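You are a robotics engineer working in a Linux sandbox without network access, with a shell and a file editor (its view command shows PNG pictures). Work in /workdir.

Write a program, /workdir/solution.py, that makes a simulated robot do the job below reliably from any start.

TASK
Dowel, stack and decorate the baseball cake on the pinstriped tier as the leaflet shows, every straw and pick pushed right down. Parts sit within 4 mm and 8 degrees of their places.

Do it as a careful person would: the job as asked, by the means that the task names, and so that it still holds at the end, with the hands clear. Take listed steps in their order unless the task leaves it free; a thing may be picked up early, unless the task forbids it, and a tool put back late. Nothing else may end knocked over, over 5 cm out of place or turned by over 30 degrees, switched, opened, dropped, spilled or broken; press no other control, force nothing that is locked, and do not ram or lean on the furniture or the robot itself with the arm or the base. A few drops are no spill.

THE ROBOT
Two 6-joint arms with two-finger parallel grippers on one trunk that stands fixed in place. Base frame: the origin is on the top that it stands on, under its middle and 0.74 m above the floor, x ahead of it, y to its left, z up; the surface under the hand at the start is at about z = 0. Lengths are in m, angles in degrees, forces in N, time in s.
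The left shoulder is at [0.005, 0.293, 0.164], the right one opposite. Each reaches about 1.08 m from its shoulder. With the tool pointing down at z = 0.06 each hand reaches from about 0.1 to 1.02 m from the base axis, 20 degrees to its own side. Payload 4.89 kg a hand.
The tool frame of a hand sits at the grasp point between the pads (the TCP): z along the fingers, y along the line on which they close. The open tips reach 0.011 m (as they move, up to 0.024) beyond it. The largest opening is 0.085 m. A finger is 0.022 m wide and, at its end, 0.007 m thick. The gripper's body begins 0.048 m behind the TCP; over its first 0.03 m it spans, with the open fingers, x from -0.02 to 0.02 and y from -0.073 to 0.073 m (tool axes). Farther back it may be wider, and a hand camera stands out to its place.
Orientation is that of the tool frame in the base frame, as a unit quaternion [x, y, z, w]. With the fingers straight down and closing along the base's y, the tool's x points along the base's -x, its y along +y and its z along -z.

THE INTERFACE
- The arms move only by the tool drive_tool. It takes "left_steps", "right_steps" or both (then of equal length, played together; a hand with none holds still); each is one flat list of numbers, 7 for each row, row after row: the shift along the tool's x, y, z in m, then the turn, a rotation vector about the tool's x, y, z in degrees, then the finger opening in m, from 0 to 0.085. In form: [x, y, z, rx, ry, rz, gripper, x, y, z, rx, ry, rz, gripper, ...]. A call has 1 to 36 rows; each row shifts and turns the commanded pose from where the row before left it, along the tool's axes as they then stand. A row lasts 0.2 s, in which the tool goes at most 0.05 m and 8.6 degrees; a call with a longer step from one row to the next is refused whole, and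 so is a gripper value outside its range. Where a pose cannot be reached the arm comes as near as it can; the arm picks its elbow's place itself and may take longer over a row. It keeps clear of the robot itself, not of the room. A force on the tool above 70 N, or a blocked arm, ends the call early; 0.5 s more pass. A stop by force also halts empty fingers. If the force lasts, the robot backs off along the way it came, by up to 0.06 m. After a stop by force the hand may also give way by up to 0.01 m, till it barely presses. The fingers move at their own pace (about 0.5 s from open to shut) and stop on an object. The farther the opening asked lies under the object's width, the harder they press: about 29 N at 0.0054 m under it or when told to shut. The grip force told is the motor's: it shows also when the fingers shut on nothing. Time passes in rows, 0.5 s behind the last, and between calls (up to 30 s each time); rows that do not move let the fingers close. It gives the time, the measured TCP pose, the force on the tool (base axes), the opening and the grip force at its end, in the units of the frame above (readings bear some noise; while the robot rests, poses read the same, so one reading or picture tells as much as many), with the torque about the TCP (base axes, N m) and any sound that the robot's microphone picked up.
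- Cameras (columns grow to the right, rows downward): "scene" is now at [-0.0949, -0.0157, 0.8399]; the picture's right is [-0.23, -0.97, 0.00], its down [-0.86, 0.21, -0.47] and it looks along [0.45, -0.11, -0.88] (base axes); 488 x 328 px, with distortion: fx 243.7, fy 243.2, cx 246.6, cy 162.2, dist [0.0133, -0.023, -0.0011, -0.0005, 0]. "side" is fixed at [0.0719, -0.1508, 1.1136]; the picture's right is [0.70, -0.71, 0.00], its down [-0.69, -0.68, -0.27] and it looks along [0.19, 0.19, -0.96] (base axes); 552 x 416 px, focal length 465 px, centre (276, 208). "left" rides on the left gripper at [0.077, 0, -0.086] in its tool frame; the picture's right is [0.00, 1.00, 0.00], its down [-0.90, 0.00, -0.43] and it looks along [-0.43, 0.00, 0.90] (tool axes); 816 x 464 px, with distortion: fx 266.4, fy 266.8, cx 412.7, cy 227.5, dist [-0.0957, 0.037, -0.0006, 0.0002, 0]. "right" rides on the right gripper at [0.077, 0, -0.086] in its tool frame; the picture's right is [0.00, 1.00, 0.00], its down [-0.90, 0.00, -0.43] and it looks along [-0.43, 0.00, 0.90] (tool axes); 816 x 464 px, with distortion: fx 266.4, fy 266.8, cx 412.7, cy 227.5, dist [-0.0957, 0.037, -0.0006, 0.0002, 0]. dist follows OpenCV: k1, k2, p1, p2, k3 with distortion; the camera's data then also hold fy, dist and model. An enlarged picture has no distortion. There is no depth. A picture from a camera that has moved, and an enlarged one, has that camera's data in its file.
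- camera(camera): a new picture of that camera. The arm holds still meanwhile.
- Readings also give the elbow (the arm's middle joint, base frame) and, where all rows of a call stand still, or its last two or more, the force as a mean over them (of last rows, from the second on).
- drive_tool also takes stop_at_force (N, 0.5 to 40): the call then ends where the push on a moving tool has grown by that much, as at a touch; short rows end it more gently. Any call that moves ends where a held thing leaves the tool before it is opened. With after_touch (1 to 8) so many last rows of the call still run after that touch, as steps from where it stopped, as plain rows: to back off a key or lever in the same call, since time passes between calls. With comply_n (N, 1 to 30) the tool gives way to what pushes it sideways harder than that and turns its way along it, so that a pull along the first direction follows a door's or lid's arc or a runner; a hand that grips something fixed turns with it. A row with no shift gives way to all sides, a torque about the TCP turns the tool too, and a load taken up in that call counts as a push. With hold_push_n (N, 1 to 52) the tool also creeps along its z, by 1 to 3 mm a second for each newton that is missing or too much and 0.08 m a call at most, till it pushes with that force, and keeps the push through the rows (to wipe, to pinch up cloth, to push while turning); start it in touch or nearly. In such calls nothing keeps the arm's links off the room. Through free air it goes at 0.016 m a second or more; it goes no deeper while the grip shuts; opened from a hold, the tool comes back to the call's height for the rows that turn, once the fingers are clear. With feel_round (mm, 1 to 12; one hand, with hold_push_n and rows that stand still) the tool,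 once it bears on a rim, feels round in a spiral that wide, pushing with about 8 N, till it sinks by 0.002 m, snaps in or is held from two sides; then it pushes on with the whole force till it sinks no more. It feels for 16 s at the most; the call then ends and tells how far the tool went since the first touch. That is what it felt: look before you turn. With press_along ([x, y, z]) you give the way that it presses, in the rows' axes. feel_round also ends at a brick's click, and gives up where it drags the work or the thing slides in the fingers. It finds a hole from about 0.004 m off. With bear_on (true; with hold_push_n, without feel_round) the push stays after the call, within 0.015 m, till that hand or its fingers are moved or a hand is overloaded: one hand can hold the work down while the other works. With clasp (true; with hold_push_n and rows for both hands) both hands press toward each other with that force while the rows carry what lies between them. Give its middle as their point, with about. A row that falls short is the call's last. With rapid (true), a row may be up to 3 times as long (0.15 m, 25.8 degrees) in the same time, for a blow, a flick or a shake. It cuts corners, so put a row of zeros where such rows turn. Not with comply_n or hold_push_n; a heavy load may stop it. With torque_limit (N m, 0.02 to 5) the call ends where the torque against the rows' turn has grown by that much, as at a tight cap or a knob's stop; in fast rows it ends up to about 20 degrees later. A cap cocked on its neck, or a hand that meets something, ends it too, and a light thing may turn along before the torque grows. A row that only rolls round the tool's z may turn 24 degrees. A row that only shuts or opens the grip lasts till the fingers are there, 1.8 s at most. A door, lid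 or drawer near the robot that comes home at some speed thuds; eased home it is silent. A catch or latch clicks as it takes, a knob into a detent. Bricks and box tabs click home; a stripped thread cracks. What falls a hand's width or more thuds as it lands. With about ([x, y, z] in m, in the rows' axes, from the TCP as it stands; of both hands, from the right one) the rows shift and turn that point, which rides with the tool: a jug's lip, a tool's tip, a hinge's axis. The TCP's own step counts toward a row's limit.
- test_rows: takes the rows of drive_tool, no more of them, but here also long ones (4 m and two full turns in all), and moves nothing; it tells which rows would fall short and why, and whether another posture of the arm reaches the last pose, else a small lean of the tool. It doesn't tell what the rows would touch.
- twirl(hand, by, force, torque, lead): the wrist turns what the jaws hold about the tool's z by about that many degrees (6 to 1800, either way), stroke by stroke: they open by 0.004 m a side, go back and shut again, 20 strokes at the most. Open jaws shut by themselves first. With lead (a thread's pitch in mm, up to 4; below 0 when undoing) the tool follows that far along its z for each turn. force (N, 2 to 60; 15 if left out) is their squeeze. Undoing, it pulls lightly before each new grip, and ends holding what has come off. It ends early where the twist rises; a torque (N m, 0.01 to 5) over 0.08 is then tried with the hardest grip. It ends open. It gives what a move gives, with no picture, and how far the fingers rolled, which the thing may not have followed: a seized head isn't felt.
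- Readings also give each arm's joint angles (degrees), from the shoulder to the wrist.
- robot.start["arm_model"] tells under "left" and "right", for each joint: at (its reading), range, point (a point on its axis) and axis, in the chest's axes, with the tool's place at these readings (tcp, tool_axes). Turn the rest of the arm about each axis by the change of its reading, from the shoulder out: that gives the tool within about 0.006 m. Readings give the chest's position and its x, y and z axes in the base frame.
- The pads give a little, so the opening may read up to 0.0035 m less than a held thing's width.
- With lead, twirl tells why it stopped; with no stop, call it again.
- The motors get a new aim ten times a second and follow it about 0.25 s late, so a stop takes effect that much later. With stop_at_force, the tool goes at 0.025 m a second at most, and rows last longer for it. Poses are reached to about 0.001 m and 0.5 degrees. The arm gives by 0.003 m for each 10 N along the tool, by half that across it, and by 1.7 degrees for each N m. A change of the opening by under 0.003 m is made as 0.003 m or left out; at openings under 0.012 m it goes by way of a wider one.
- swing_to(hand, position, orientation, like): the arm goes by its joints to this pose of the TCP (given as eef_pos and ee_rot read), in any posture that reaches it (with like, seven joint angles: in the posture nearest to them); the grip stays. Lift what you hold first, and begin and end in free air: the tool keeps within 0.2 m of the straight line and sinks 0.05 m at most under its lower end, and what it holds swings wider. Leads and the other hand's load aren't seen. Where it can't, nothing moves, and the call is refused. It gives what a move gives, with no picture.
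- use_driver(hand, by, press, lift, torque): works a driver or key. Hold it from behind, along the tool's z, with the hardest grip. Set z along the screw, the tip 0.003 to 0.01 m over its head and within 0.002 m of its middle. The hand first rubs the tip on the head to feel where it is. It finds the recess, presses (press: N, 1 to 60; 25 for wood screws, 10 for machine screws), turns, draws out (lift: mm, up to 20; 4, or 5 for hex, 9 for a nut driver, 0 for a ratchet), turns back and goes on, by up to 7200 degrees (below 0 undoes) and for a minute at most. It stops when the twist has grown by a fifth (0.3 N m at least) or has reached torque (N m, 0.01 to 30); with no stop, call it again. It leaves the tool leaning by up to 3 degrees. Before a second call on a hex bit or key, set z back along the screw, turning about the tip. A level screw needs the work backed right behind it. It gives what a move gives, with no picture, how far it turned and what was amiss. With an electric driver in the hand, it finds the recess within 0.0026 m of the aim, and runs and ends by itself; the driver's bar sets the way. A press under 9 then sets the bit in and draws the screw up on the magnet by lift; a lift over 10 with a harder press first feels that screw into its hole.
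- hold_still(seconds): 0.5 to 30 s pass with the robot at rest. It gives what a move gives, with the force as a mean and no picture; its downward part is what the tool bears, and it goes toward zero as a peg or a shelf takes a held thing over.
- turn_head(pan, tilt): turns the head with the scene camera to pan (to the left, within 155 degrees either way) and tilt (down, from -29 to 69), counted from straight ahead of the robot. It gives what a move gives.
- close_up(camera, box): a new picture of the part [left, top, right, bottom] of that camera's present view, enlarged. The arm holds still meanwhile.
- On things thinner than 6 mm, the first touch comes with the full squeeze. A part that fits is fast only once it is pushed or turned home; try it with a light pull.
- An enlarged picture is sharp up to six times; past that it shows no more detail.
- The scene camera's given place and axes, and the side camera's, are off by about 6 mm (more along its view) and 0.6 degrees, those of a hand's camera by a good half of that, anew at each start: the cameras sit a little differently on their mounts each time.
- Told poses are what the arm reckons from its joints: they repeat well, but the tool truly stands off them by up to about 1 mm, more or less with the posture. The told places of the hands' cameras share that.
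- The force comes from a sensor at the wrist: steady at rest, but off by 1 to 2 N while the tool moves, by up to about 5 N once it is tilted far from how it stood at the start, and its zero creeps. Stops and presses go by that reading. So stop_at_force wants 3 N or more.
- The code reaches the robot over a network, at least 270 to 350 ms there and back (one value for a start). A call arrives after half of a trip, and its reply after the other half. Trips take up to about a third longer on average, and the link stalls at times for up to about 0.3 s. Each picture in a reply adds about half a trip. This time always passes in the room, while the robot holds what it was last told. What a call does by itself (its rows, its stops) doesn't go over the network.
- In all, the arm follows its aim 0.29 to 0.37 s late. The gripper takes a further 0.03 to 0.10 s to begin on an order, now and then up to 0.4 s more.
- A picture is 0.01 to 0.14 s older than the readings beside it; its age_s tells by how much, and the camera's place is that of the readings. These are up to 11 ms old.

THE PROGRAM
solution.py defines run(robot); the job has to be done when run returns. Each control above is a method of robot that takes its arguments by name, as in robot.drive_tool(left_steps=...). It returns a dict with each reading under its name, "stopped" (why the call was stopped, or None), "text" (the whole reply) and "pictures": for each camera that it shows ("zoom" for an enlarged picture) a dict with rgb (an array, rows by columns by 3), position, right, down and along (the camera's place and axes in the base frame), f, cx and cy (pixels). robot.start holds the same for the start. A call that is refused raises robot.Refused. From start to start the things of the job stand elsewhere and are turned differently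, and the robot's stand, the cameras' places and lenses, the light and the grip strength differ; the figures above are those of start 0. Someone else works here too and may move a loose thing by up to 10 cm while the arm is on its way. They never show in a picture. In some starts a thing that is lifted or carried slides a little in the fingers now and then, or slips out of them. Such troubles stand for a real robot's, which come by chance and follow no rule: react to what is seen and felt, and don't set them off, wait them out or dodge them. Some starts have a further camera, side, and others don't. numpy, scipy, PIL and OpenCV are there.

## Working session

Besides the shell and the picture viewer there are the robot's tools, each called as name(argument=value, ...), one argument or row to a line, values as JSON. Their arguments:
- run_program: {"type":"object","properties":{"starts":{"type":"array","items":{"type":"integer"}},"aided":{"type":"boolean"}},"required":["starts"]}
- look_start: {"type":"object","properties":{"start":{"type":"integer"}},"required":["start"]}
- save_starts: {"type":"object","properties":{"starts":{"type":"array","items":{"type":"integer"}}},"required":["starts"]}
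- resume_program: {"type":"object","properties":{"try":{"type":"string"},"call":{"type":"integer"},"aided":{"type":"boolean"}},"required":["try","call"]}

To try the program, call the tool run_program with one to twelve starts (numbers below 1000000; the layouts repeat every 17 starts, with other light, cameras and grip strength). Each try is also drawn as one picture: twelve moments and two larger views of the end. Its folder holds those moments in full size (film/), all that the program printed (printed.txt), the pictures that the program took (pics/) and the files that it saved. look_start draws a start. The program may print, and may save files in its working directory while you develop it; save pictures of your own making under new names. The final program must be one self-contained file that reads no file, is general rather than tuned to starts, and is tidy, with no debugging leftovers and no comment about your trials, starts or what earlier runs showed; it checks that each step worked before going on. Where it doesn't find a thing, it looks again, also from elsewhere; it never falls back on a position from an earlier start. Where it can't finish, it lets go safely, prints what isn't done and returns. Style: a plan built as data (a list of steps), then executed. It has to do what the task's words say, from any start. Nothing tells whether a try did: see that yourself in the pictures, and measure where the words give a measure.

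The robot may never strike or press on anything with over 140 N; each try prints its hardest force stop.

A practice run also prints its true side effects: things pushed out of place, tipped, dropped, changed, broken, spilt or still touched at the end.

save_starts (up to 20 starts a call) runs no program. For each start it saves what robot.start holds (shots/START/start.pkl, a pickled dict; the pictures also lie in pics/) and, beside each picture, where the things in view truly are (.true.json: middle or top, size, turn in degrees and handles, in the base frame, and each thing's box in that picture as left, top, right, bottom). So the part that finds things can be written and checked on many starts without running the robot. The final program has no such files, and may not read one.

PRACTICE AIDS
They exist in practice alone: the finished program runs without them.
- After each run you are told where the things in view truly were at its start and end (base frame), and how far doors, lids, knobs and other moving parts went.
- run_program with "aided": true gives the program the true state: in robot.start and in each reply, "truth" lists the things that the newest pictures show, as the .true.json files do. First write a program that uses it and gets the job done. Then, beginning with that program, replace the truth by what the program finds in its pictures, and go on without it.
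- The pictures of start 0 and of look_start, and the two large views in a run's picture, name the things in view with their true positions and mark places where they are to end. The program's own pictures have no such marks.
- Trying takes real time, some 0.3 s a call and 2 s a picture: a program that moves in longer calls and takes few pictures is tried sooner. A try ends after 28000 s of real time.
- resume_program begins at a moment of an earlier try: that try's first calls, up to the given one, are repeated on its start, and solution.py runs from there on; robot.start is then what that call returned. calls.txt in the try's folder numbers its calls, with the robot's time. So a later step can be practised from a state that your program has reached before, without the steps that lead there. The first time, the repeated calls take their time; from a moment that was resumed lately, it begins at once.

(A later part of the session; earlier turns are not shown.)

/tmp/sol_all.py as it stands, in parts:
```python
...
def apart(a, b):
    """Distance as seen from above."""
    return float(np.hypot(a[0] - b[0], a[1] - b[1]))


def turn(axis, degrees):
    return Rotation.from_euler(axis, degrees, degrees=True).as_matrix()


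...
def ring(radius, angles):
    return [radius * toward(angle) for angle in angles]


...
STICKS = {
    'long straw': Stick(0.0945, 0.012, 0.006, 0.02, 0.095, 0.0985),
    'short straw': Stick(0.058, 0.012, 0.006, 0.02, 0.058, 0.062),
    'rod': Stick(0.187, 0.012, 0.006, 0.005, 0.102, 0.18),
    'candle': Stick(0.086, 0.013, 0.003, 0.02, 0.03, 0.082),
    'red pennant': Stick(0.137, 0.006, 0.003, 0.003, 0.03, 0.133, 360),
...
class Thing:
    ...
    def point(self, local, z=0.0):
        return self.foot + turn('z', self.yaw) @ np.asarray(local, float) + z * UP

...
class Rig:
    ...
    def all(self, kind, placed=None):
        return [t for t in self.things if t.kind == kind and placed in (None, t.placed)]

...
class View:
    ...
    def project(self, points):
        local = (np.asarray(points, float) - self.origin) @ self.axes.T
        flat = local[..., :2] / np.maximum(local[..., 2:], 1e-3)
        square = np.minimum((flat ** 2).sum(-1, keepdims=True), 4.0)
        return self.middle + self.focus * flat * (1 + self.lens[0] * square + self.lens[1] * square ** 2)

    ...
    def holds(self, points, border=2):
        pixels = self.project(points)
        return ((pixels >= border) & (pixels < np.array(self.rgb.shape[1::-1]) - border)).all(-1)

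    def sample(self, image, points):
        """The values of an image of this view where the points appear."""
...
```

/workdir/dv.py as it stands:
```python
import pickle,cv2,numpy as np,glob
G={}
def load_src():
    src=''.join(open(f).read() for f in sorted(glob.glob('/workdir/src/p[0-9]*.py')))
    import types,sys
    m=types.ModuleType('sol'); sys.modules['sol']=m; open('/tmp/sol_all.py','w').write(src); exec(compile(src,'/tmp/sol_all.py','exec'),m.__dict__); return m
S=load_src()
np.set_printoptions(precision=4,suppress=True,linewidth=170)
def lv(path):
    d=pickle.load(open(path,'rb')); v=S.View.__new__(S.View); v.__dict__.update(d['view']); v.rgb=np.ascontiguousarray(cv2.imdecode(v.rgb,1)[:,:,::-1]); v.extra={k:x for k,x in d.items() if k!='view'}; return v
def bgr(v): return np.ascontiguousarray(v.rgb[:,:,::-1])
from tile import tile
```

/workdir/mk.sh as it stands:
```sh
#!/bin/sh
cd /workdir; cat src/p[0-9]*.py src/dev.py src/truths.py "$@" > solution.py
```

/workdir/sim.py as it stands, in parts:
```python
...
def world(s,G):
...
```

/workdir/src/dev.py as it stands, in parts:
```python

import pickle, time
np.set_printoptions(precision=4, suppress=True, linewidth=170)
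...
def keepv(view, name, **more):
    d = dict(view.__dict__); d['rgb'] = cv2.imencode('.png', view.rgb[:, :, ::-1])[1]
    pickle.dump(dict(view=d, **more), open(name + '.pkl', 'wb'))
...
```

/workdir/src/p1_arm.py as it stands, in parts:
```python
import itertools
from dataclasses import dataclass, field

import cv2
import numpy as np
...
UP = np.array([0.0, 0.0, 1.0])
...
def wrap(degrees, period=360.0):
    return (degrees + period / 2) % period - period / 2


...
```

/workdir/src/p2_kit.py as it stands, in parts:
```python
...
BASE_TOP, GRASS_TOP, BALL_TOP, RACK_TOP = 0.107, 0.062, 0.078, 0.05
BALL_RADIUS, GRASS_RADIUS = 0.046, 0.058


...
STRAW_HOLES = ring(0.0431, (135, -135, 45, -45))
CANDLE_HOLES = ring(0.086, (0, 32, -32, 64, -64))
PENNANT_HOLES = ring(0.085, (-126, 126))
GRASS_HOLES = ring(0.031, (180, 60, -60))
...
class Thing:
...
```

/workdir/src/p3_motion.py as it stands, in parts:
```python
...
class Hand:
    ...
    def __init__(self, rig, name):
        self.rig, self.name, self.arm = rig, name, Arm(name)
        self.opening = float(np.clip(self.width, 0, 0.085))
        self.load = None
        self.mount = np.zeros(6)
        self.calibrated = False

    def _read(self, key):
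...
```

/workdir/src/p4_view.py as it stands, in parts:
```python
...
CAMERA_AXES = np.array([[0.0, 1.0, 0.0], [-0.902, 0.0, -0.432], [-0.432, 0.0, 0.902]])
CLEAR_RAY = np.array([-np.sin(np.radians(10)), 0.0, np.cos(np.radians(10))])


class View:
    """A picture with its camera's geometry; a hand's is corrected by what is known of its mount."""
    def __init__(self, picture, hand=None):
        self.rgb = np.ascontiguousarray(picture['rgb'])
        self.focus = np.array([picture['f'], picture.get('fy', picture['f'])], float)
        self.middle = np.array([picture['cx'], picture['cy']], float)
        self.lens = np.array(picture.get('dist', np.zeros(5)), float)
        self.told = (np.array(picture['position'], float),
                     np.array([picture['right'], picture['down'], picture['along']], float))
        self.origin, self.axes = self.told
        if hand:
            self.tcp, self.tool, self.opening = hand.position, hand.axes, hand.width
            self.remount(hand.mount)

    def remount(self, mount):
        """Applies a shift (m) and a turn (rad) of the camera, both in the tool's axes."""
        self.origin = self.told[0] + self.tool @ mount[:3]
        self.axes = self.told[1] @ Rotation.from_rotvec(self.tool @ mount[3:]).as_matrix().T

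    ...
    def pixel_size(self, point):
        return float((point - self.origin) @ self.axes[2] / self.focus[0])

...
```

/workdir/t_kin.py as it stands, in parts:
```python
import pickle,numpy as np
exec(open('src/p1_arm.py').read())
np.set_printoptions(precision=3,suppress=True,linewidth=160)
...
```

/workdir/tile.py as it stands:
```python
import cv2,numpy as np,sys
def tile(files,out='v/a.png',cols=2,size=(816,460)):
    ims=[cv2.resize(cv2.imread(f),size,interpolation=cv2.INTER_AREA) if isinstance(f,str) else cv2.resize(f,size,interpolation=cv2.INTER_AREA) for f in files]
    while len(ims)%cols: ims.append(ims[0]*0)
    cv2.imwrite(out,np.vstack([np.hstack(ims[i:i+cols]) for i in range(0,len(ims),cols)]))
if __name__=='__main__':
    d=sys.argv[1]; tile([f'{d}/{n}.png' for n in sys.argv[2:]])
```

View /workdir/v/a.png

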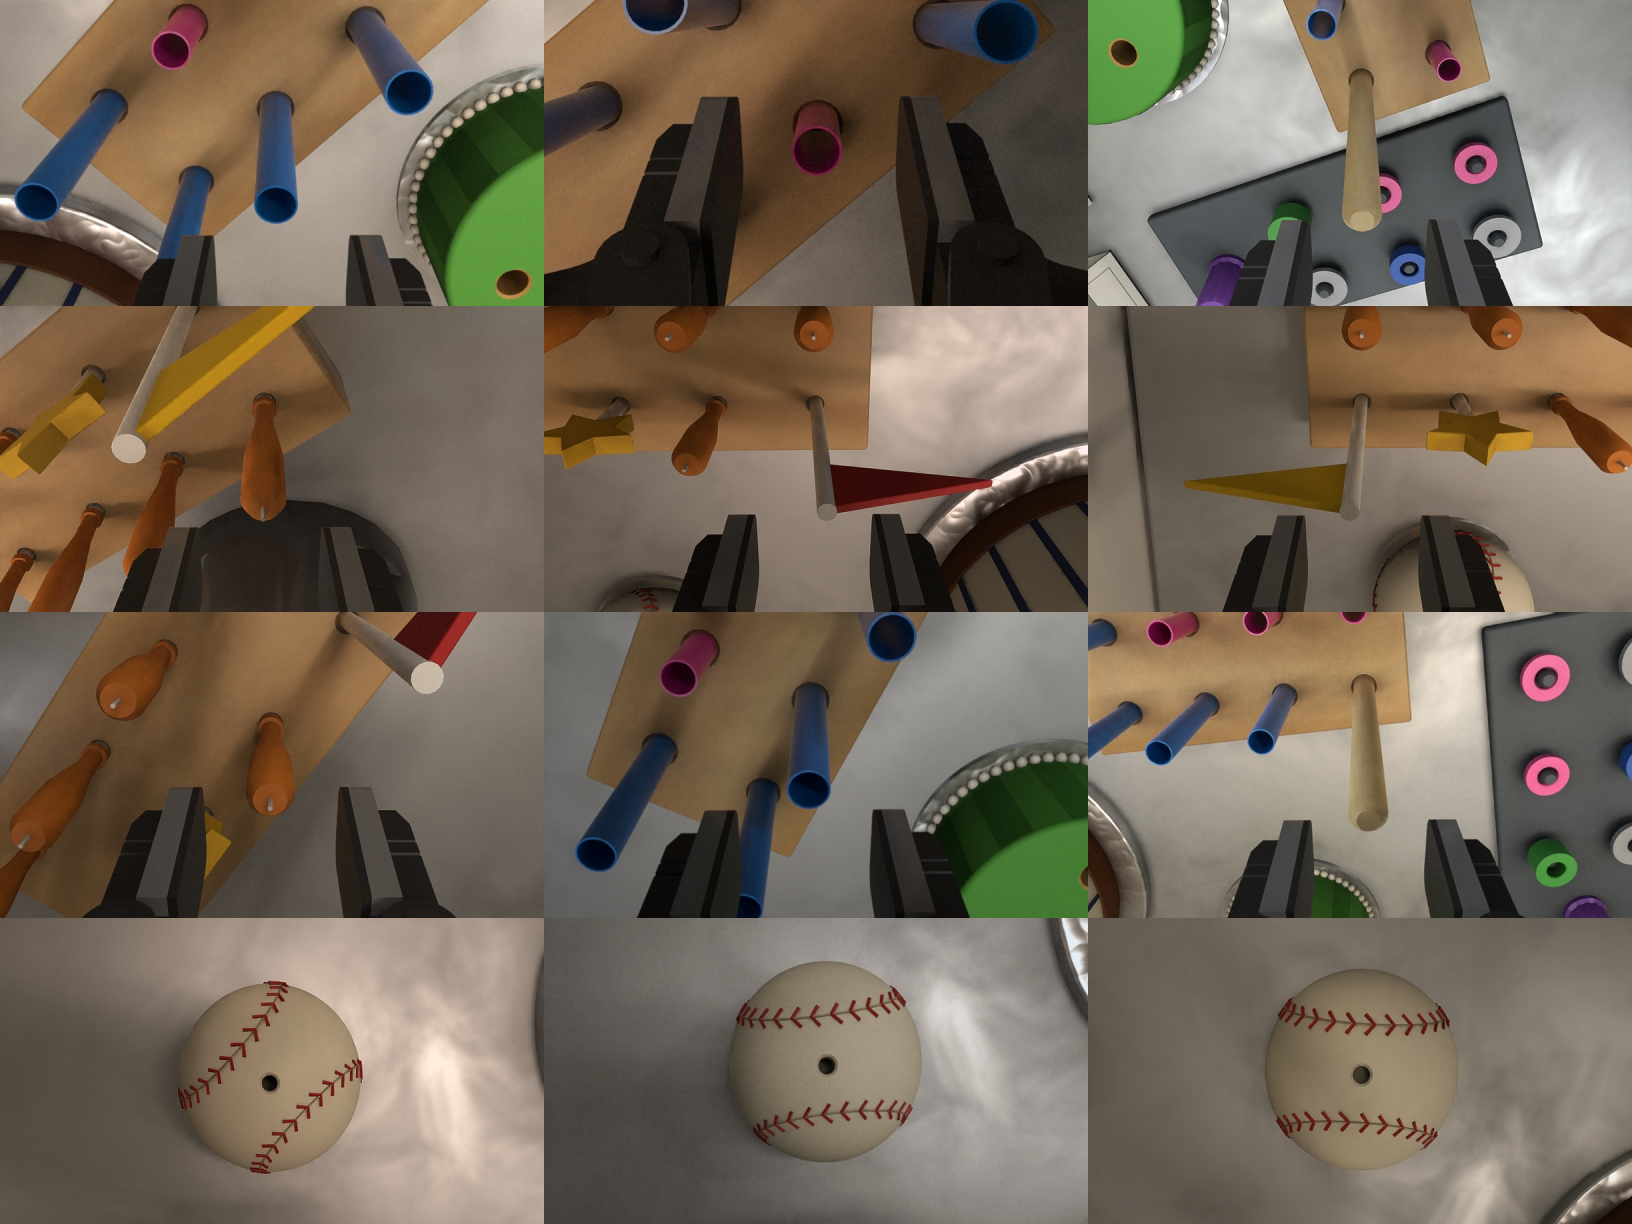

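```bash
cd /workdir; cat >> dv.py <<'EOF'
import sim,os
def tw(s):
    w=sim.world(s%17,S.__dict__); return w
def of(w,k): return [t for t in w if t.kind==k]
FIRST=[d for d in sorted(glob.glob('runs/018_start*')+glob.glob('runs/020_start*'))]
D20=sorted(glob.glob('runs/020_start*'))
def sn(d): return int(d.split('start')[-1])
EOF
cat > t_col.py <<'EOF'
from dv import *
def tones(v):
    l=np.log(cv2.GaussianBlur(v.rgb.astype('f4'),(0,0),0.6)+10)
    return np.dstack([l.mean(-1),l[...,0]-l[...,2],l[...,1]-(l[...,0]+l[...,2])/2])
res={}
for d in FIRST:
    w=tw(sn(d)); neutral={}
    for h in('left','right'):
        v=lv(d+'/first_%s.pkl'%h); T=tones(v); n=np.median(T[:260].reshape(-1,3),0); neutral[h]=n; res.setdefault('neutral',[]).append(n)
    views=[('first',lv(d+'/first_%s.pkl'%h),h) for h in('left','right')]
    if '020' in d: views+=[('near',lv(f),f.split('_')[-1][:-4]) for n in('straws','picks','ball','grass','cal0') for f in glob.glob(d+'/'+n+'_*.pkl')]
    for tag,v,h in views:
        T=tones(v)-neutral[h]
        for t in w:
            if S.apart(t.foot,v.origin)>0.25: continue
            k=t.kind
            if k in S.STICKS and 'pennant' in k: P=[t.point((0.015,0,0.122)),t.point((0.02,0,0.123)),t.point((0.025,0,0.124))]
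            elif k=='star': P=[t.point((x,0,0.062)) for x in(-0.006,0,0.006)]
            elif k in S.STICKS: P=[t.point((0,0,S.STICKS[k].length-z)) for z in(0.012,0.016,0.02)]
            elif k=='rack': P=[t.point((x,0,0.05)) for x in(-0.09,-0.046,0,0.046,0.09)]
            elif k=='base': P=[t.point(p,0.107) for p in S.ring(0.06,range(0,360,90))]
            elif k=='grass': P=[t.point(p,0.062) for p in S.ring(0.047,range(0,360,90))]
            else: P=[t.point(p,0.076) for p in S.ring(0.011,range(0,360,90))]
            P=np.array(P)
            if v.holds(P).all(): res.setdefault(k+' '+tag,[]).append(np.median(v.sample(T,P),0))
for k in sorted(res):
    a=np.array(res[k]); print('%-22s %3d'%(k,len(a)),*['%5.2f %5.2f %5.2f |'%tuple(np.percentile(a[:,i],[4,50,96])) for i in range(3)])
EOF
python3 t_col.py
```

```text
ball first              23  0.15  0.35  0.44 |  0.09  0.11  0.15 |  0.01  0.02  0.03 |
ball near               14  0.01  0.15  0.30 |  0.10  0.13  0.18 |  0.02  0.03  0.04 |
base first              26  0.50  0.53  0.62 | -0.01  0.12  0.15 |  0.02  0.03  0.04 |
base near               12  0.24  0.31  0.41 |  0.09  0.13  0.16 |  0.02  0.03  0.03 |
candle first            73 -0.81 -0.41 -0.09 |  0.41  1.08  1.29 | -0.00  0.08  0.13 |
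candle near             60 -1.04 -0.55 -0.25 |  0.54  1.13  1.32 | -0.00  0.08  0.14 |
grass first             25 -0.28 -0.10 -0.06 |  0.16  0.21  0.24 |  0.54  0.57  0.59 |
grass near              15 -0.64 -0.26 -0.16 |  0.18  0.21  0.24 |  0.59  0.60  0.61 |
long straw first        71 -1.22 -0.42 -0.27 | -1.56 -0.78 -0.29 | -0.06 -0.00  0.12 |
long straw near         54 -1.44 -0.85  0.03 | -1.36 -0.55  0.27 | -0.18 -0.06  0.12 |
neutral                 48  4.72  4.91  5.05 |  0.01  0.13  0.23 | -0.00  0.01  0.03 |
rack first              30 -0.30  0.03  0.19 |  0.26  0.49  0.54 |  0.03  0.05  0.06 |
rack near               24 -0.48 -0.16  0.32 |  0.40  0.43  0.49 |  0.03  0.04  0.05 |
red pennant first       21 -1.21 -0.80  0.10 |  0.47  0.94  1.25 | -0.58 -0.47 -0.12 |
red pennant near        13 -1.36 -0.65  0.51 | -0.04  0.88  1.07 | -0.50 -0.45 -0.01 |
rod first               15 -0.04  0.02  0.25 |  0.40  0.47  0.50 |  0.08  0.08  0.10 |
rod near                12 -0.45 -0.03  0.38 |  0.33  0.41  0.48 |  0.06  0.07  0.08 |
short straw first       30 -1.08 -0.48 -0.01 |  0.47  0.52  0.60 | -1.26 -0.67  0.00 |
short straw near        37 -2.34 -1.05  0.03 |  0.23  0.45  0.62 | -0.63 -0.24 -0.02 |
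star first              19 -0.75 -0.51 -0.16 |  1.13  1.25  1.52 |  0.34  0.38  0.50 |
star near               12 -0.92 -0.64 -0.40 |  0.77  1.29  1.35 |  0.16  0.38  0.42 |
yellow pennant first    19 -0.82 -0.61 -0.19 |  0.36  1.17  1.80 |  0.09  0.38  0.67 |
yellow pennant near     12 -0.84 -0.55 -0.23 |  0.01  0.54  1.52 | -0.00  0.15  0.54 |
```

```bash
cd /workdir; cat > t_ball.py <<'EOF'
from dv import *
ims=[]
for d in D20[:6]:
    w=tw(sn(d)); b=of(w,'ball')[0]; v=lv(d+'/ball_right.pkl')
    a=np.arange(0.05,-0.05,-0.00025); X,Y=np.meshgrid(a,a,indexing='ij'); Z=0.032+np.sqrt(np.maximum(0.046**2-X*X-Y*Y,0))
    P=b.foot+np.stack([X,Y,Z],-1)@S.turn('z',b.yaw).T
    im=v.sample(bgr(v),P); im=np.clip(im*1.5,0,255).astype('u1'); ims.append(im)
# leaflet: picture flat on its plane
for d in ('runs/018_start17','runs/018_start18','runs/018_start20','runs/018_start23','runs/018_start29','runs/018_start30'):
    v=lv(d+'/leaflet.pkl'); im=bgr(v)[::-1,::-1]
    l=np.log(im.astype('f4')+10); g=cv2.GaussianBlur(l[...,1]-(l[...,0]+l[...,2])/2,(0,0),25); y,x=np.unravel_index(g.argmax(),g.shape)
    m=(l[...,1]-(l[...,0]+l[...,2])/2>0.25); m[:max(y-110,0)]=0; m[y+110:]=0; m[:,:max(x-110,0)]=0; m[:,x+110:]=0
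    y,x=np.mean(np.nonzero(m),1)
    ims.append(np.clip(cv2.resize(cv2.getRectSubPix(im.copy(),(130,130),(x,y)),(400,400),interpolation=cv2.INTER_CUBIC)*1.4,0,255).astype('u1'))
tile(ims,cols=6,size=(270,270))
EOF
python3 t_ball.py
```

```text
(no output)
```

View /workdir/v/a.png

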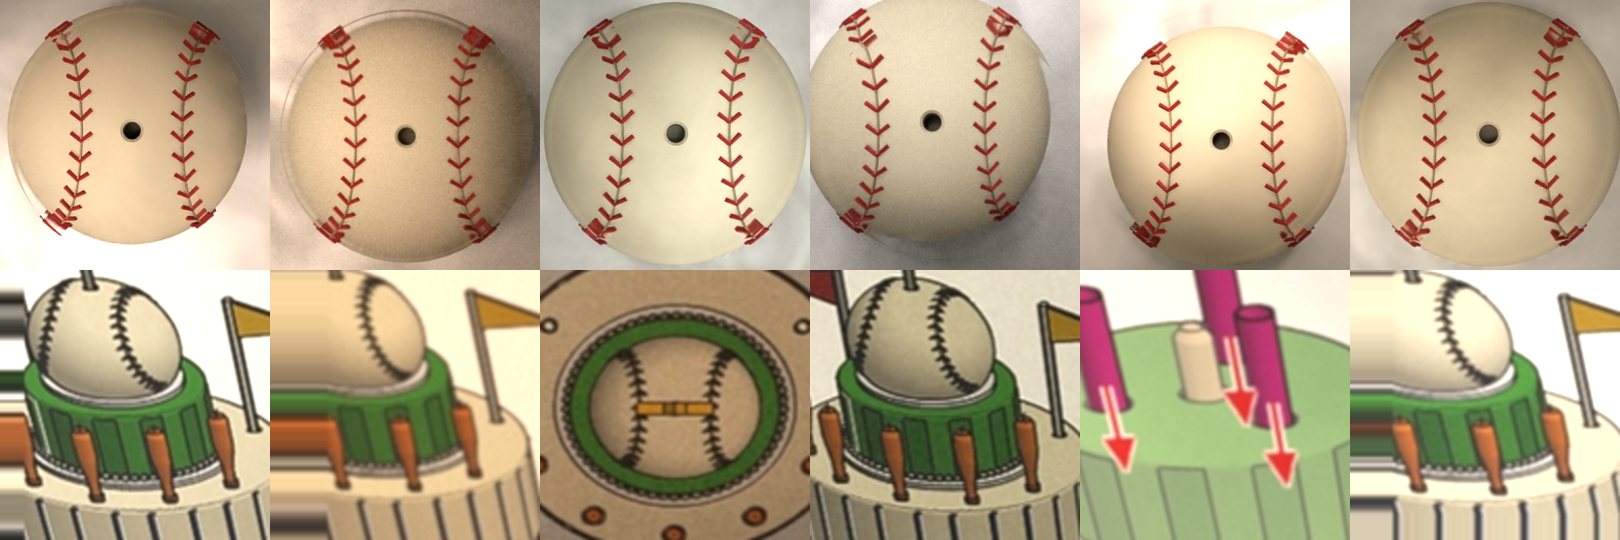

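```bash
cd /workdir; cat > t_ball.py <<'EOF'
from dv import *
v=lv('runs/018_start20/leaflet.pkl'); im=bgr(v)[::-1,::-1]
a=np.clip(cv2.resize(im[195:295,370:470],(500,500),interpolation=cv2.INTER_LANCZOS4)*1.6,0,255).astype('u1')
acc=[]
for d in D20:
    w=tw(sn(d)); b=of(w,'ball')[0]; v=lv(d+'/ball_right.pkl')
    l=np.log(cv2.GaussianBlur(v.rgb.astype('f4'),(0,0),0.7)+10)
    g=np.arange(-0.012,0.012,0.0002); X,Y=np.meshgrid(g,g,indexing='ij'); P=b.foot+np.stack([X,Y,X*0+0.077],-1)
    L=v.sample(l.mean(-1),P); m=L<(np.median(L)+L.min())/2-0.1; c=P[m].mean(0); c[2]=0
    g=np.arange(0.05,-0.05,-0.0002); X,Y=np.meshgrid(g,g,indexing='ij'); Z=0.032+np.sqrt(np.maximum(0.0465**2-X*X-Y*Y,0))
    P=c+np.stack([X,Y,Z],-1)@S.turn('z',b.yaw).T
    acc.append(v.sample(bgr(v),P).astype('f4'))
m=np.mean(acc,0); b=np.clip(m*1.4,0,255).astype('u1')
l=np.log(m+10); red=(l[...,1]-(l[...,0]+l[...,2])/2)<-0.13
n,lab,st,cen=cv2.connectedComponentsWithStats(red.astype('u1'))
for i in range(1,n):
    if st[i,4]>30 and cen[i,0]<250:
        x,y=0.05-cen[i,1]*0.0002,0.05-cen[i,0]*0.0002; z=np.sqrt(max(0.0465**2-x*x-y*y,0))
        print(st[i,2:], '%.4f %.4f %.4f ang %.1f lat %.1f'%(x,y,z,np.degrees(np.arctan2(x,z)),np.degrees(np.arcsin(y/0.0465))))
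cv2.imwrite('v/a.png',np.hstack([a,b]))
EOF
python3 t_ball.py
```

```text
[ 46  40 969] 0.0362 0.0264 0.0126 ang 70.9 lat 34.5
[ 9  6 37] 0.0125 0.0193 0.0404 ang 17.1 lat 24.5
[ 29  14 139] 0.0056 0.0188 0.0422 ang 7.5 lat 23.8
[ 30  13 160] -0.0025 0.0190 0.0424 ang -3.4 lat 24.1
[ 28  14 153] -0.0100 0.0193 0.0411 ang -13.7 lat 24.5
[ 28  15 129] -0.0172 0.0199 0.0383 ang -24.2 lat 25.4
[17  9 74] -0.0239 0.0203 0.0343 ang -34.9 lat 25.9
[14  7 52] -0.0293 0.0218 0.0289 ang -45.4 lat 27.9
[  46   50 1017] -0.0343 0.0276 0.0149 ang -66.5 lat 36.5
```

View /workdir/v/a.png

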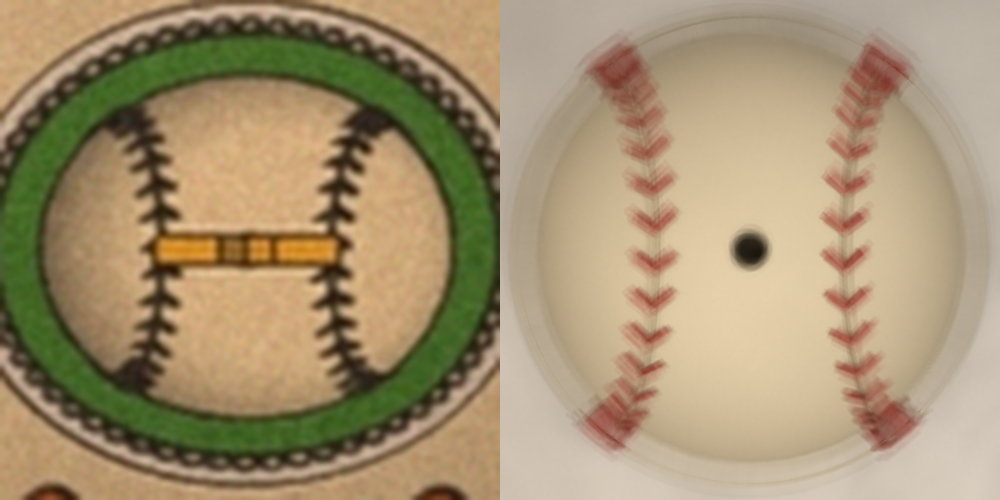

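```bash
cd /workdir; python3 - <<'EOF'
s=open('src/p4_view.py').read()
s=s.replace('''CLEAR_RAY = np.array([-np.sin(np.radians(10)), 0.0, np.cos(np.radians(10))])
''','''CLEAR_RAY = np.array([-np.sin(np.radians(10)), 0.0, np.cos(np.radians(10))])
TONES = np.array([[1 / 3, 1 / 3, 1 / 3], [1, 0, -1], [-0.5, 1, -0.5]], np.float32)
LIGHT, WARM, GREEN = range(3)
''')
s=s.replace('''        if hand:
            self.tcp, self.tool, self.opening = hand.position, hand.axes, hand.width
            self.remount(hand.mount)
''','''        self.grey = None
        if hand:
            self.tcp, self.tool, self.grey = hand.position, hand.axes, hand.grey
            self.remount(hand.mount)

    @cached_property
    def tones(self):
        """Brightness, warmth and greenness, as log ratios to the bench's grey."""
        tones = np.log(cv2.GaussianBlur(self.rgb.astype(np.float32), (0, 0), 0.7) + 10) @ TONES.T
        if self.grey is None:
            self.grey = np.median(tones[:len(tones) * 5 // 9], axis=(0, 1))
        return tones - self.grey

    def slopes(self, blur):
        """How the tones change to the right and downward, over one blur width."""
        smooth = cv2.GaussianBlur(self.tones * np.float32([1, 1, 1.5]), (0, 0), blur)
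        return [slope * blur for slope in np.gradient(smooth, axis=(1, 0))]
''')
open('src/p4_view.py','w').write(s)
s=open('src/p1_arm.py').read()
s=s.replace('from dataclasses import dataclass, field\n','from dataclasses import dataclass, field\nfrom functools import cached_property\n')
open('src/p1_arm.py','w').write(s)
s=open('src/p3_motion.py').read()
s=s.replace("        self.calibrated = False\n","        self.calibrated, self.grey = False, None\n")
open('src/p3_motion.py','w').write(s)
s=open('src/dev.py').read()
s=s.replace("d = dict(view.__dict__); ","d = {k: x for k, x in view.__dict__.items() if k != 'tones'}; ")
open('src/dev.py','w').write(s)
s=open('dv.py').read()
s=s.replace("v.extra={k:x for k,x in d.items() if k!='view'}; return v","""v.extra={k:x for k,x in d.items() if k!='view'}
    if not hasattr(v,'grey'):
        v.grey=None
        if 'first_' not in path:
            h='left' if 'left.pkl' in path else 'right' if 'right.pkl' in path else None
            h=h or ('left' if 'straw' in path or 'rod' in path else 'right')
            f=lv(os.path.dirname(path)+'/first_%s.pkl'%h); f.tones; v.grey=f.grey
    return v""").replace("import pickle,","import os,pickle,")
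open('dv.py','w').write(s)
EOF
cat > src/p5_find.py <<'EOF'


# ---------------------------------------------------------------- finding things

def ramp(value, low, high):
    return np.clip((value - low) / (high - low), 0, 1)


def on_ball(arc, side, outward=0.0):
    """A point by one of the ball's two seams, `arc` degrees from the top toward the front."""
    latitude = np.radians(24 + arc ** 2 / 550) + outward / BALL_RADIUS
    arc = np.radians(arc)
    return BALL_MIDDLE * UP + (BALL_RADIUS + 0.0005) * np.array(
        [np.cos(latitude) * np.sin(arc), side * np.sin(latitude), np.cos(latitude) * np.cos(arc)])


def dark_spots(view, point, size):
    """How much darker each pixel is than the surroundings of a spot of this size."""
    pixels = size / view.pixel_size(point)
    shrink = min(1.0, 15 / pixels)
    light = view.tones[..., LIGHT]
    small = cv2.resize(light, None, fx=shrink, fy=shrink, interpolation=cv2.INTER_AREA)
    kernel = cv2.getStructuringElement(cv2.MORPH_ELLIPSE, (int(pixels * shrink) | 1,) * 2)
    around = cv2.resize(cv2.morphologyEx(small, cv2.MORPH_CLOSE, kernel), light.shape[::-1])
    return ramp(around - light, 0.08, 0.45)


def probes(view, kind, middle, stacked):
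    """What a thing looks like: (image, heights, points in its frame, weight).

    The least of the image's values at those heights counts, as a mean over the points."""
    light, warm, green = np.moveaxis(view.tones, -1, 0)
    if kind == 'rack':
        wood = ramp(np.hypot(warm, green), 0.15, 0.33) * (warm > -0.2) * (green < 0.45)
        inside, outside = ([(x * (RACK_SIZE[0] / 2 + gap), y * (RACK_SIZE[1] / 2 + gap)) for x, y in BORDER]
                           for gap in (-0.004, 0.005))
        spine = [(x, 0) for x in np.linspace(-0.08, 0.08, 9)]
        return [(wood, (0, RACK_TOP), inside, 0.7), (wood, (RACK_TOP,), spine, 0.3),
                (wood, (0, RACK_TOP), outside, -0.8)]
    top = TOPS[kind]
    dark = dark_spots(view, middle + top * UP, 0.024)
    if kind == 'grass':
        plain = 1 - ramp(green, 0.25, 0.45) * (1 - dark)
        holes = GRASS_HOLES + ([] if stacked else [np.zeros(3)])
        return [(np.maximum(dark, plain), (top,), holes, 1),
                (plain, (top,), ring(0.05, range(0, 360, 30)), -1),
                (plain, (top,), ring(0.03, (0, 120, 240)) + ring(0.016, range(0, 360, 60)), -1)]
    plain = 1 - ramp(np.hypot(warm - 0.12, green), 0.4, 0.25) * ramp(light, -0.7, -0.4) * (1 - dark)
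    if kind == 'base':
        between = ring(0.086, (16, -16, 48, -48, 80, -80, 105, -105, 150, -150, 180))
        found = [(dark, (top,), CANDLE_HOLES + PENNANT_HOLES, 1 if stacked else 0.6),
                 (plain, (top,), between, -1)]
        return found if stacked else found + [(dark, (top,), STRAW_HOLES + [np.zeros(3)], 0.4),
                                              (plain, (top,), ring(0.062, range(0, 360, 30)), -0.5)]
    width = max(0.002 / view.pixel_size(middle + top * UP), 0.5)
    red = ramp(-cv2.GaussianBlur(green, (0, 0), width), 0.0, 0.06)
    seams = [[on_ball(way * arc, side) for way in (1, -1) for side in (1, -1)] for arc in (5, 16, 27, 38)]
    return ([(red, (points[0][2],), points, 0.18) for points in seams]
            + [(dark, (top,), [np.zeros(3)], 0.28), (np.maximum(plain, red), (top,), ring(0.009, range(0, 360, 45)), -0.6),
               (red, (top - 0.007,), ring(0.025, (0, 180)), -0.3)])


def search(view, kind, middle, reach, stacked=False, count=1):
    """The best matches for a thing within `reach` of a place, as (score, thing)."""
    step = 0.002
    pad = int(0.115 / step)
    size = (np.broadcast_to(reach, 2) / step).astype(int)
    xs, ys = (step * np.arange(-n - pad, n + pad + 1) for n in size)
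    grid = middle + np.stack([*np.meshgrid(xs, ys, indexing='ij'), np.zeros((len(xs), len(ys)))], -1)
    layers = []
    for image, heights, points, weight in probes(view, kind, middle, stacked):
        level = np.min([view.sample(np.float32(image), grid + z * UP) * view.holds(grid + z * UP)
                        for z in heights], axis=0)
        layers.append((cv2.GaussianBlur(level, (0, 0), 0.6) * np.float32(weight / len(points)),
                       np.array(points)[:, :2]))
    rows, columns = 2 * size + 1
    best, best_yaw = np.full((rows, columns), -np.inf, np.float32), np.zeros((rows, columns))
    for yaw in range(0, *YAW_SEARCH[kind]):
        total = np.zeros((rows, columns), np.float32)
        for level, points in layers:
            for i, j in np.rint(points @ turn('z', yaw)[:2, :2].T / step).astype(int) + pad:
                total += level[i:i + rows, j:j + columns]
        best_yaw[total > best] = yaw
        best = np.maximum(best, total)
    found = []
    for _ in range(count):
        i, j = np.unravel_index(best.argmax(), best.shape)
        found.append((float(best[i, j]), Thing(kind, grid[i + pad, j + pad], best_yaw[i, j])))
        best[max(i - 35, 0):i + 35, max(j - 35, 0):j + 35] = -np.inf
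    return found
EOF
python3 - <<'EOF'
s=open('/workdir/src/p2_kit.py').read()
s=s.replace("BALL_RADIUS, GRASS_RADIUS = 0.046, 0.058\n","""TOPS = {'base': BASE_TOP, 'grass': GRASS_TOP, 'ball': BALL_TOP}
BALL_RADIUS, BALL_MIDDLE, GRASS_RADIUS = 0.046, 0.032, 0.058
RACK_SIZE = (0.19, 0.095)
""")
open('/workdir/src/p2_kit.py','w').write(s)
s=open('/workdir/src/p5_find.py').read()
s=s.replace("def ramp(","""YAW_SEARCH = {'base': (360, 2), 'grass': (120, 4), 'ball': (180, 6), 'rack': (180, 2)}
BORDER = ([(x, y) for x in np.linspace(-0.9, 0.9, 10) for y in (1, -1)]
          + [(x, y) for x in (1, -1) for y in np.linspace(-0.8, 0.8, 6)])


def ramp(""",1)
open('/workdir/src/p5_find.py','w').write(s)
EOF
cat > t_s.py <<'EOF'
from dv import *
import sys,time
for d in FIRST[int(sys.argv[1])::2]:
    w=tw(sn(d)); out=[]; t0=time.time()
    for k,per in(('base',360),('grass',120),('ball',180),('rack',180)):
        for h in('left','right'):
            v=lv(d+'/first_%s.pkl'%h)
            if k in('ball',) and h=='left' or k=='grass' and h=='right': continue
            r=S.search(v,k,np.array([0.38,v.origin[1],0]),(0.28,0.42),count=3 if k=='rack' else 2)
            o=[]
            for sc,t in r:
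                tt=min(of(w,k),key=lambda x:S.apart(x.foot,t.foot)); e=S.apart(tt.foot,t.foot)
                o.append('%.2f'%sc+('(%d,%d)'%(e*1000,S.wrap(t.yaw-tt.yaw,per)) if e<0.04 else 'x'))
            out.append(k[:2]+h[0].upper()+' '+' '.join(o))
    print(d[5:8],sn(d),' | '.join(out),'%.0fs'%(time.time()-t0))
EOF
python3 t_s.py 0 > /tmp/o0 & python3 t_s.py 1 > /tmp/o1; wait; cat /tmp/o0 /tmp/o1
```

```text
018 17 baL 0.95(5,0) 0.48x | baR 0.96(6,0) 0.43x | grL 1.00(0,-4) -0.55x | baR 0.36x 0.34(6,-2) | raL 0.63(2,-1) 0.41x 0.37x | raR 0.73(10,0) 0.40x 0.32x 3s
018 19 baL 0.95(3,-1) 0.47x | baR 0.92(7,-1) 0.49x | grL 1.00(2,1) -0.51x | baR 0.43x 0.40(1,-3) | raL 0.67(2,2) 0.43x 0.42x | raR 0.69(8,0) 0.48x 0.38x 3s
018 21 baL 0.96(5,0) 0.46x | baR 0.95(1,0) 0.38x | grL 1.00(4,0) -0.52x | baR 0.38(2,3) 0.35x | raL 0.65(4,-2) 0.39x 0.32x | raR 0.67(2,0) 0.46(12,2) 0.40x 3s
018 23 baL 0.94(4,-1) 0.53x | baR 0.95(5,-1) 0.44x | grL 1.00(4,-1) -0.53x | baR 0.37x 0.35x | raL 0.57(2,0) 0.45x 0.35x | raR 0.64(4,-1) 0.43(18,0) 0.38x 3s
018 25 baL 0.92(4,1) 0.51x | baR 0.86(1,-1) 0.44x | grL 1.00(2,-2) -0.52x | baR 0.36x 0.35x | raL 0.62(4,0) 0.37x 0.32x | raR 0.66(4,-2) 0.65(4,2) 0.39x 3s
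018 29 baL 0.90(6,0) 0.44x | baR 0.95(1,0) 0.45x | grL 1.00(3,1) -0.51x | baR 0.45x 0.44x | raL 0.62(2,0) 0.37x 0.31x | raR 0.61(5,0) 0.60(3,-1) 0.39x 3s
020 19 baL 0.95(3,-1) 0.46x | baR 0.93(6,-1) 0.48x | grL 1.00(2,1) -0.50x | baR 0.43(2,-3) 0.40x | raL 0.68(2,-2) 0.43x 0.42x | raR 0.69(7,0) 0.47x 0.39x 3s
020 21 baL 0.96(5,0) 0.46x | baR 0.95(1,0) 0.38x | grL 1.00(4,0) -0.52x | baR 0.37(2,3) 0.35x | raL 0.65(4,-2) 0.39x 0.32x | raR 0.67(2,-2) 0.46(11,2) 0.40x 3s
020 24 baL 0.94(2,0) 0.41x | baR 0.54x 0.39x | grL 1.00(2,1) -0.52x | baR 0.42x 0.39(2,0) | raL 0.62(3,-2) 0.56x 0.38x | raR 0.78(2,1) 0.39x 0.36x 4s
020 26 baL 0.94(2,0) 0.42x | baR 0.97(1,0) 0.56x | grL 1.00(4,-1) -0.52x | baR 0.40x 0.34x | raL 0.67(16,0) 0.55(7,1) 0.40x | raR 0.79(5,0) 0.48x 0.42x 4s
020 28 baL 0.95(5,1) 0.51x | baR 0.93(1,-1) 0.40x | grL 1.00(4,2) -0.52x | baR 0.36x 0.33x | raL 0.55(3,-1) 0.49(25,-8) 0.38x | raR 0.71(4,0) 0.43x 0.37x 3s
020 32 baL 0.96(3,0) 0.44x | baR 0.94(3,0) 0.41x | grL 1.00(3,0) -0.50x | baR 0.37x 0.34x | raL 0.64(7,-1) 0.62(37,0) 0.37x | raR 0.73(1,0) 0.45x 0.37x 3s
018 18 baL 0.95(8,1) 0.49x | baR 0.86(5,1) 0.38x | grL 1.00(3,2) -0.54x | baR 0.41x 0.31x | raL 0.58(2,-1) 0.42x 0.35x | raR 0.70(4,1) 0.43x 0.42x 3s
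018 20 baL 0.91(2,1) 0.49x | baR 0.94(1,1) 0.46x | grL 1.00(5,5) -0.51x | baR 0.36x 0.33x | raL 0.67(4,0) 0.42x 0.35x | raR 0.66(7,0) 0.42x 0.41(27,-2) 3s
018 22 baL 0.91(7,0) 0.42x | baR 0.89(10,0) 0.44x | grL 1.00(5,0) -0.50x | baR 0.37x 0.35x | raL 0.67(13,1) 0.62(7,-1) 0.40x | raR 0.73(9,1) 0.40x 0.38x 3s
018 24 baL 0.96(2,0) 0.41x | baR 0.54x 0.40x | grL 1.00(2,1) -0.52x | baR 0.42x 0.38(1,0) | raL 0.63(2,-2) 0.56x 0.38x | raR 0.78(2,1) 0.39x 0.36x 3s
018 27 baL 0.92(9,1) 0.40x | baR 0.97(13,1) 0.42x | grL 1.00(8,0) -0.51x | baR 0.47(10,-1) 0.42x | raL 0.88(9,0) 0.55(15,0) 0.49x | raR 0.70(6,0) 0.41x 0.40x 3s
018 30 baL 0.94(4,0) 0.45x | baR 0.89(6,0) 0.45x | grL 1.00(0,-1) -0.52x | baR 0.39x 0.36(5,1) | raL 0.67(3,-1) 0.62(14,0) 0.42x | raR 0.80(0,0) 0.46x 0.42x 3s
020 20 baL 0.90(0,-1) 0.50x | baR 0.94(1,1) 0.46x | grL 1.00(3,-3) -0.51x | baR 0.35x 0.34(1,3) | raL 0.67(4,0) 0.42x 0.36x | raR 0.66(7,0) 0.41x 0.41(27,-2) 3s
020 22 baL 0.91(7,0) 0.43x | baR 0.89(11,0) 0.43x | grL 1.00(5,0) -0.50x | baR 0.38x 0.35(7,0) | raL 0.66(13,1) 0.62(7,-1) 0.40x | raR 0.73(9,1) 0.40x 0.38x 3s
020 25 baL 0.91(4,1) 0.51x | baR 0.87(1,-1) 0.44x | grL 1.00(2,-2) -0.52x | baR 0.37x 0.36(5,2) | raL 0.63(2,2) 0.37x 0.31x | raR 0.65(5,0) 0.65(3,-2) 0.40x 4s
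020 27 baL 0.92(9,1) 0.41x | baR 0.97(13,1) 0.43x | grL 1.00(9,0) -0.51x | baR 0.46(9,-1) 0.42x | raL 0.88(9,0) 0.55(15,0) 0.50x | raR 0.70(6,0) 0.42x 0.40x 4s
020 31 baL 0.90(1,0) 0.43x | baR 0.97(7,0) 0.49x | grL 1.00(3,-3) -0.52x | baR 0.39x 0.37x | raL 0.68(3,0) 0.49x 0.39x | raR 0.65(3,2) 0.42x 0.41x 3s
020 33 baL 0.92(4,0) 0.49x | baR 0.96(5,0) 0.51x | grL 1.00(3,-1) -0.52x | baR 0.40x 0.38x | raL 0.61(8,2) 0.40x 0.37x | raR 0.80(8,0) 0.42x 0.38x 3s
```

```bash
cd /workdir; cat > t_m.py <<'EOF'
from dv import *
ims=[]
for s in (24,28,33):
    v=lv('runs/020_start%d/first_right.pkl'%s); m=np.array([0.38,v.origin[1],0])
    pb=S.probes(v,'ball',m,False); pr=S.probes(v,'rack',m,False)
    a=bgr(v).copy()
    for k in('ball','rack'):
        for sc,t in S.search(v,k,m,(0.28,0.42),count=2):
            p=v.project(t.foot+0.06*S.UP).astype(int); cv2.putText(a,'%s%.2f'%(k[0],sc),tuple(map(int,p)),0,0.4,(255,0,255))
    b=(np.dstack([pr[0][0],pb[-3][0]*0.6,pb[0][0]])*255).astype('u1')
    ims+=[a[:300,130:690],b[:300,130:690]]
tile(ims,size=(784,420))
EOF
python3 t_m.py
```

```text
(no output)
```

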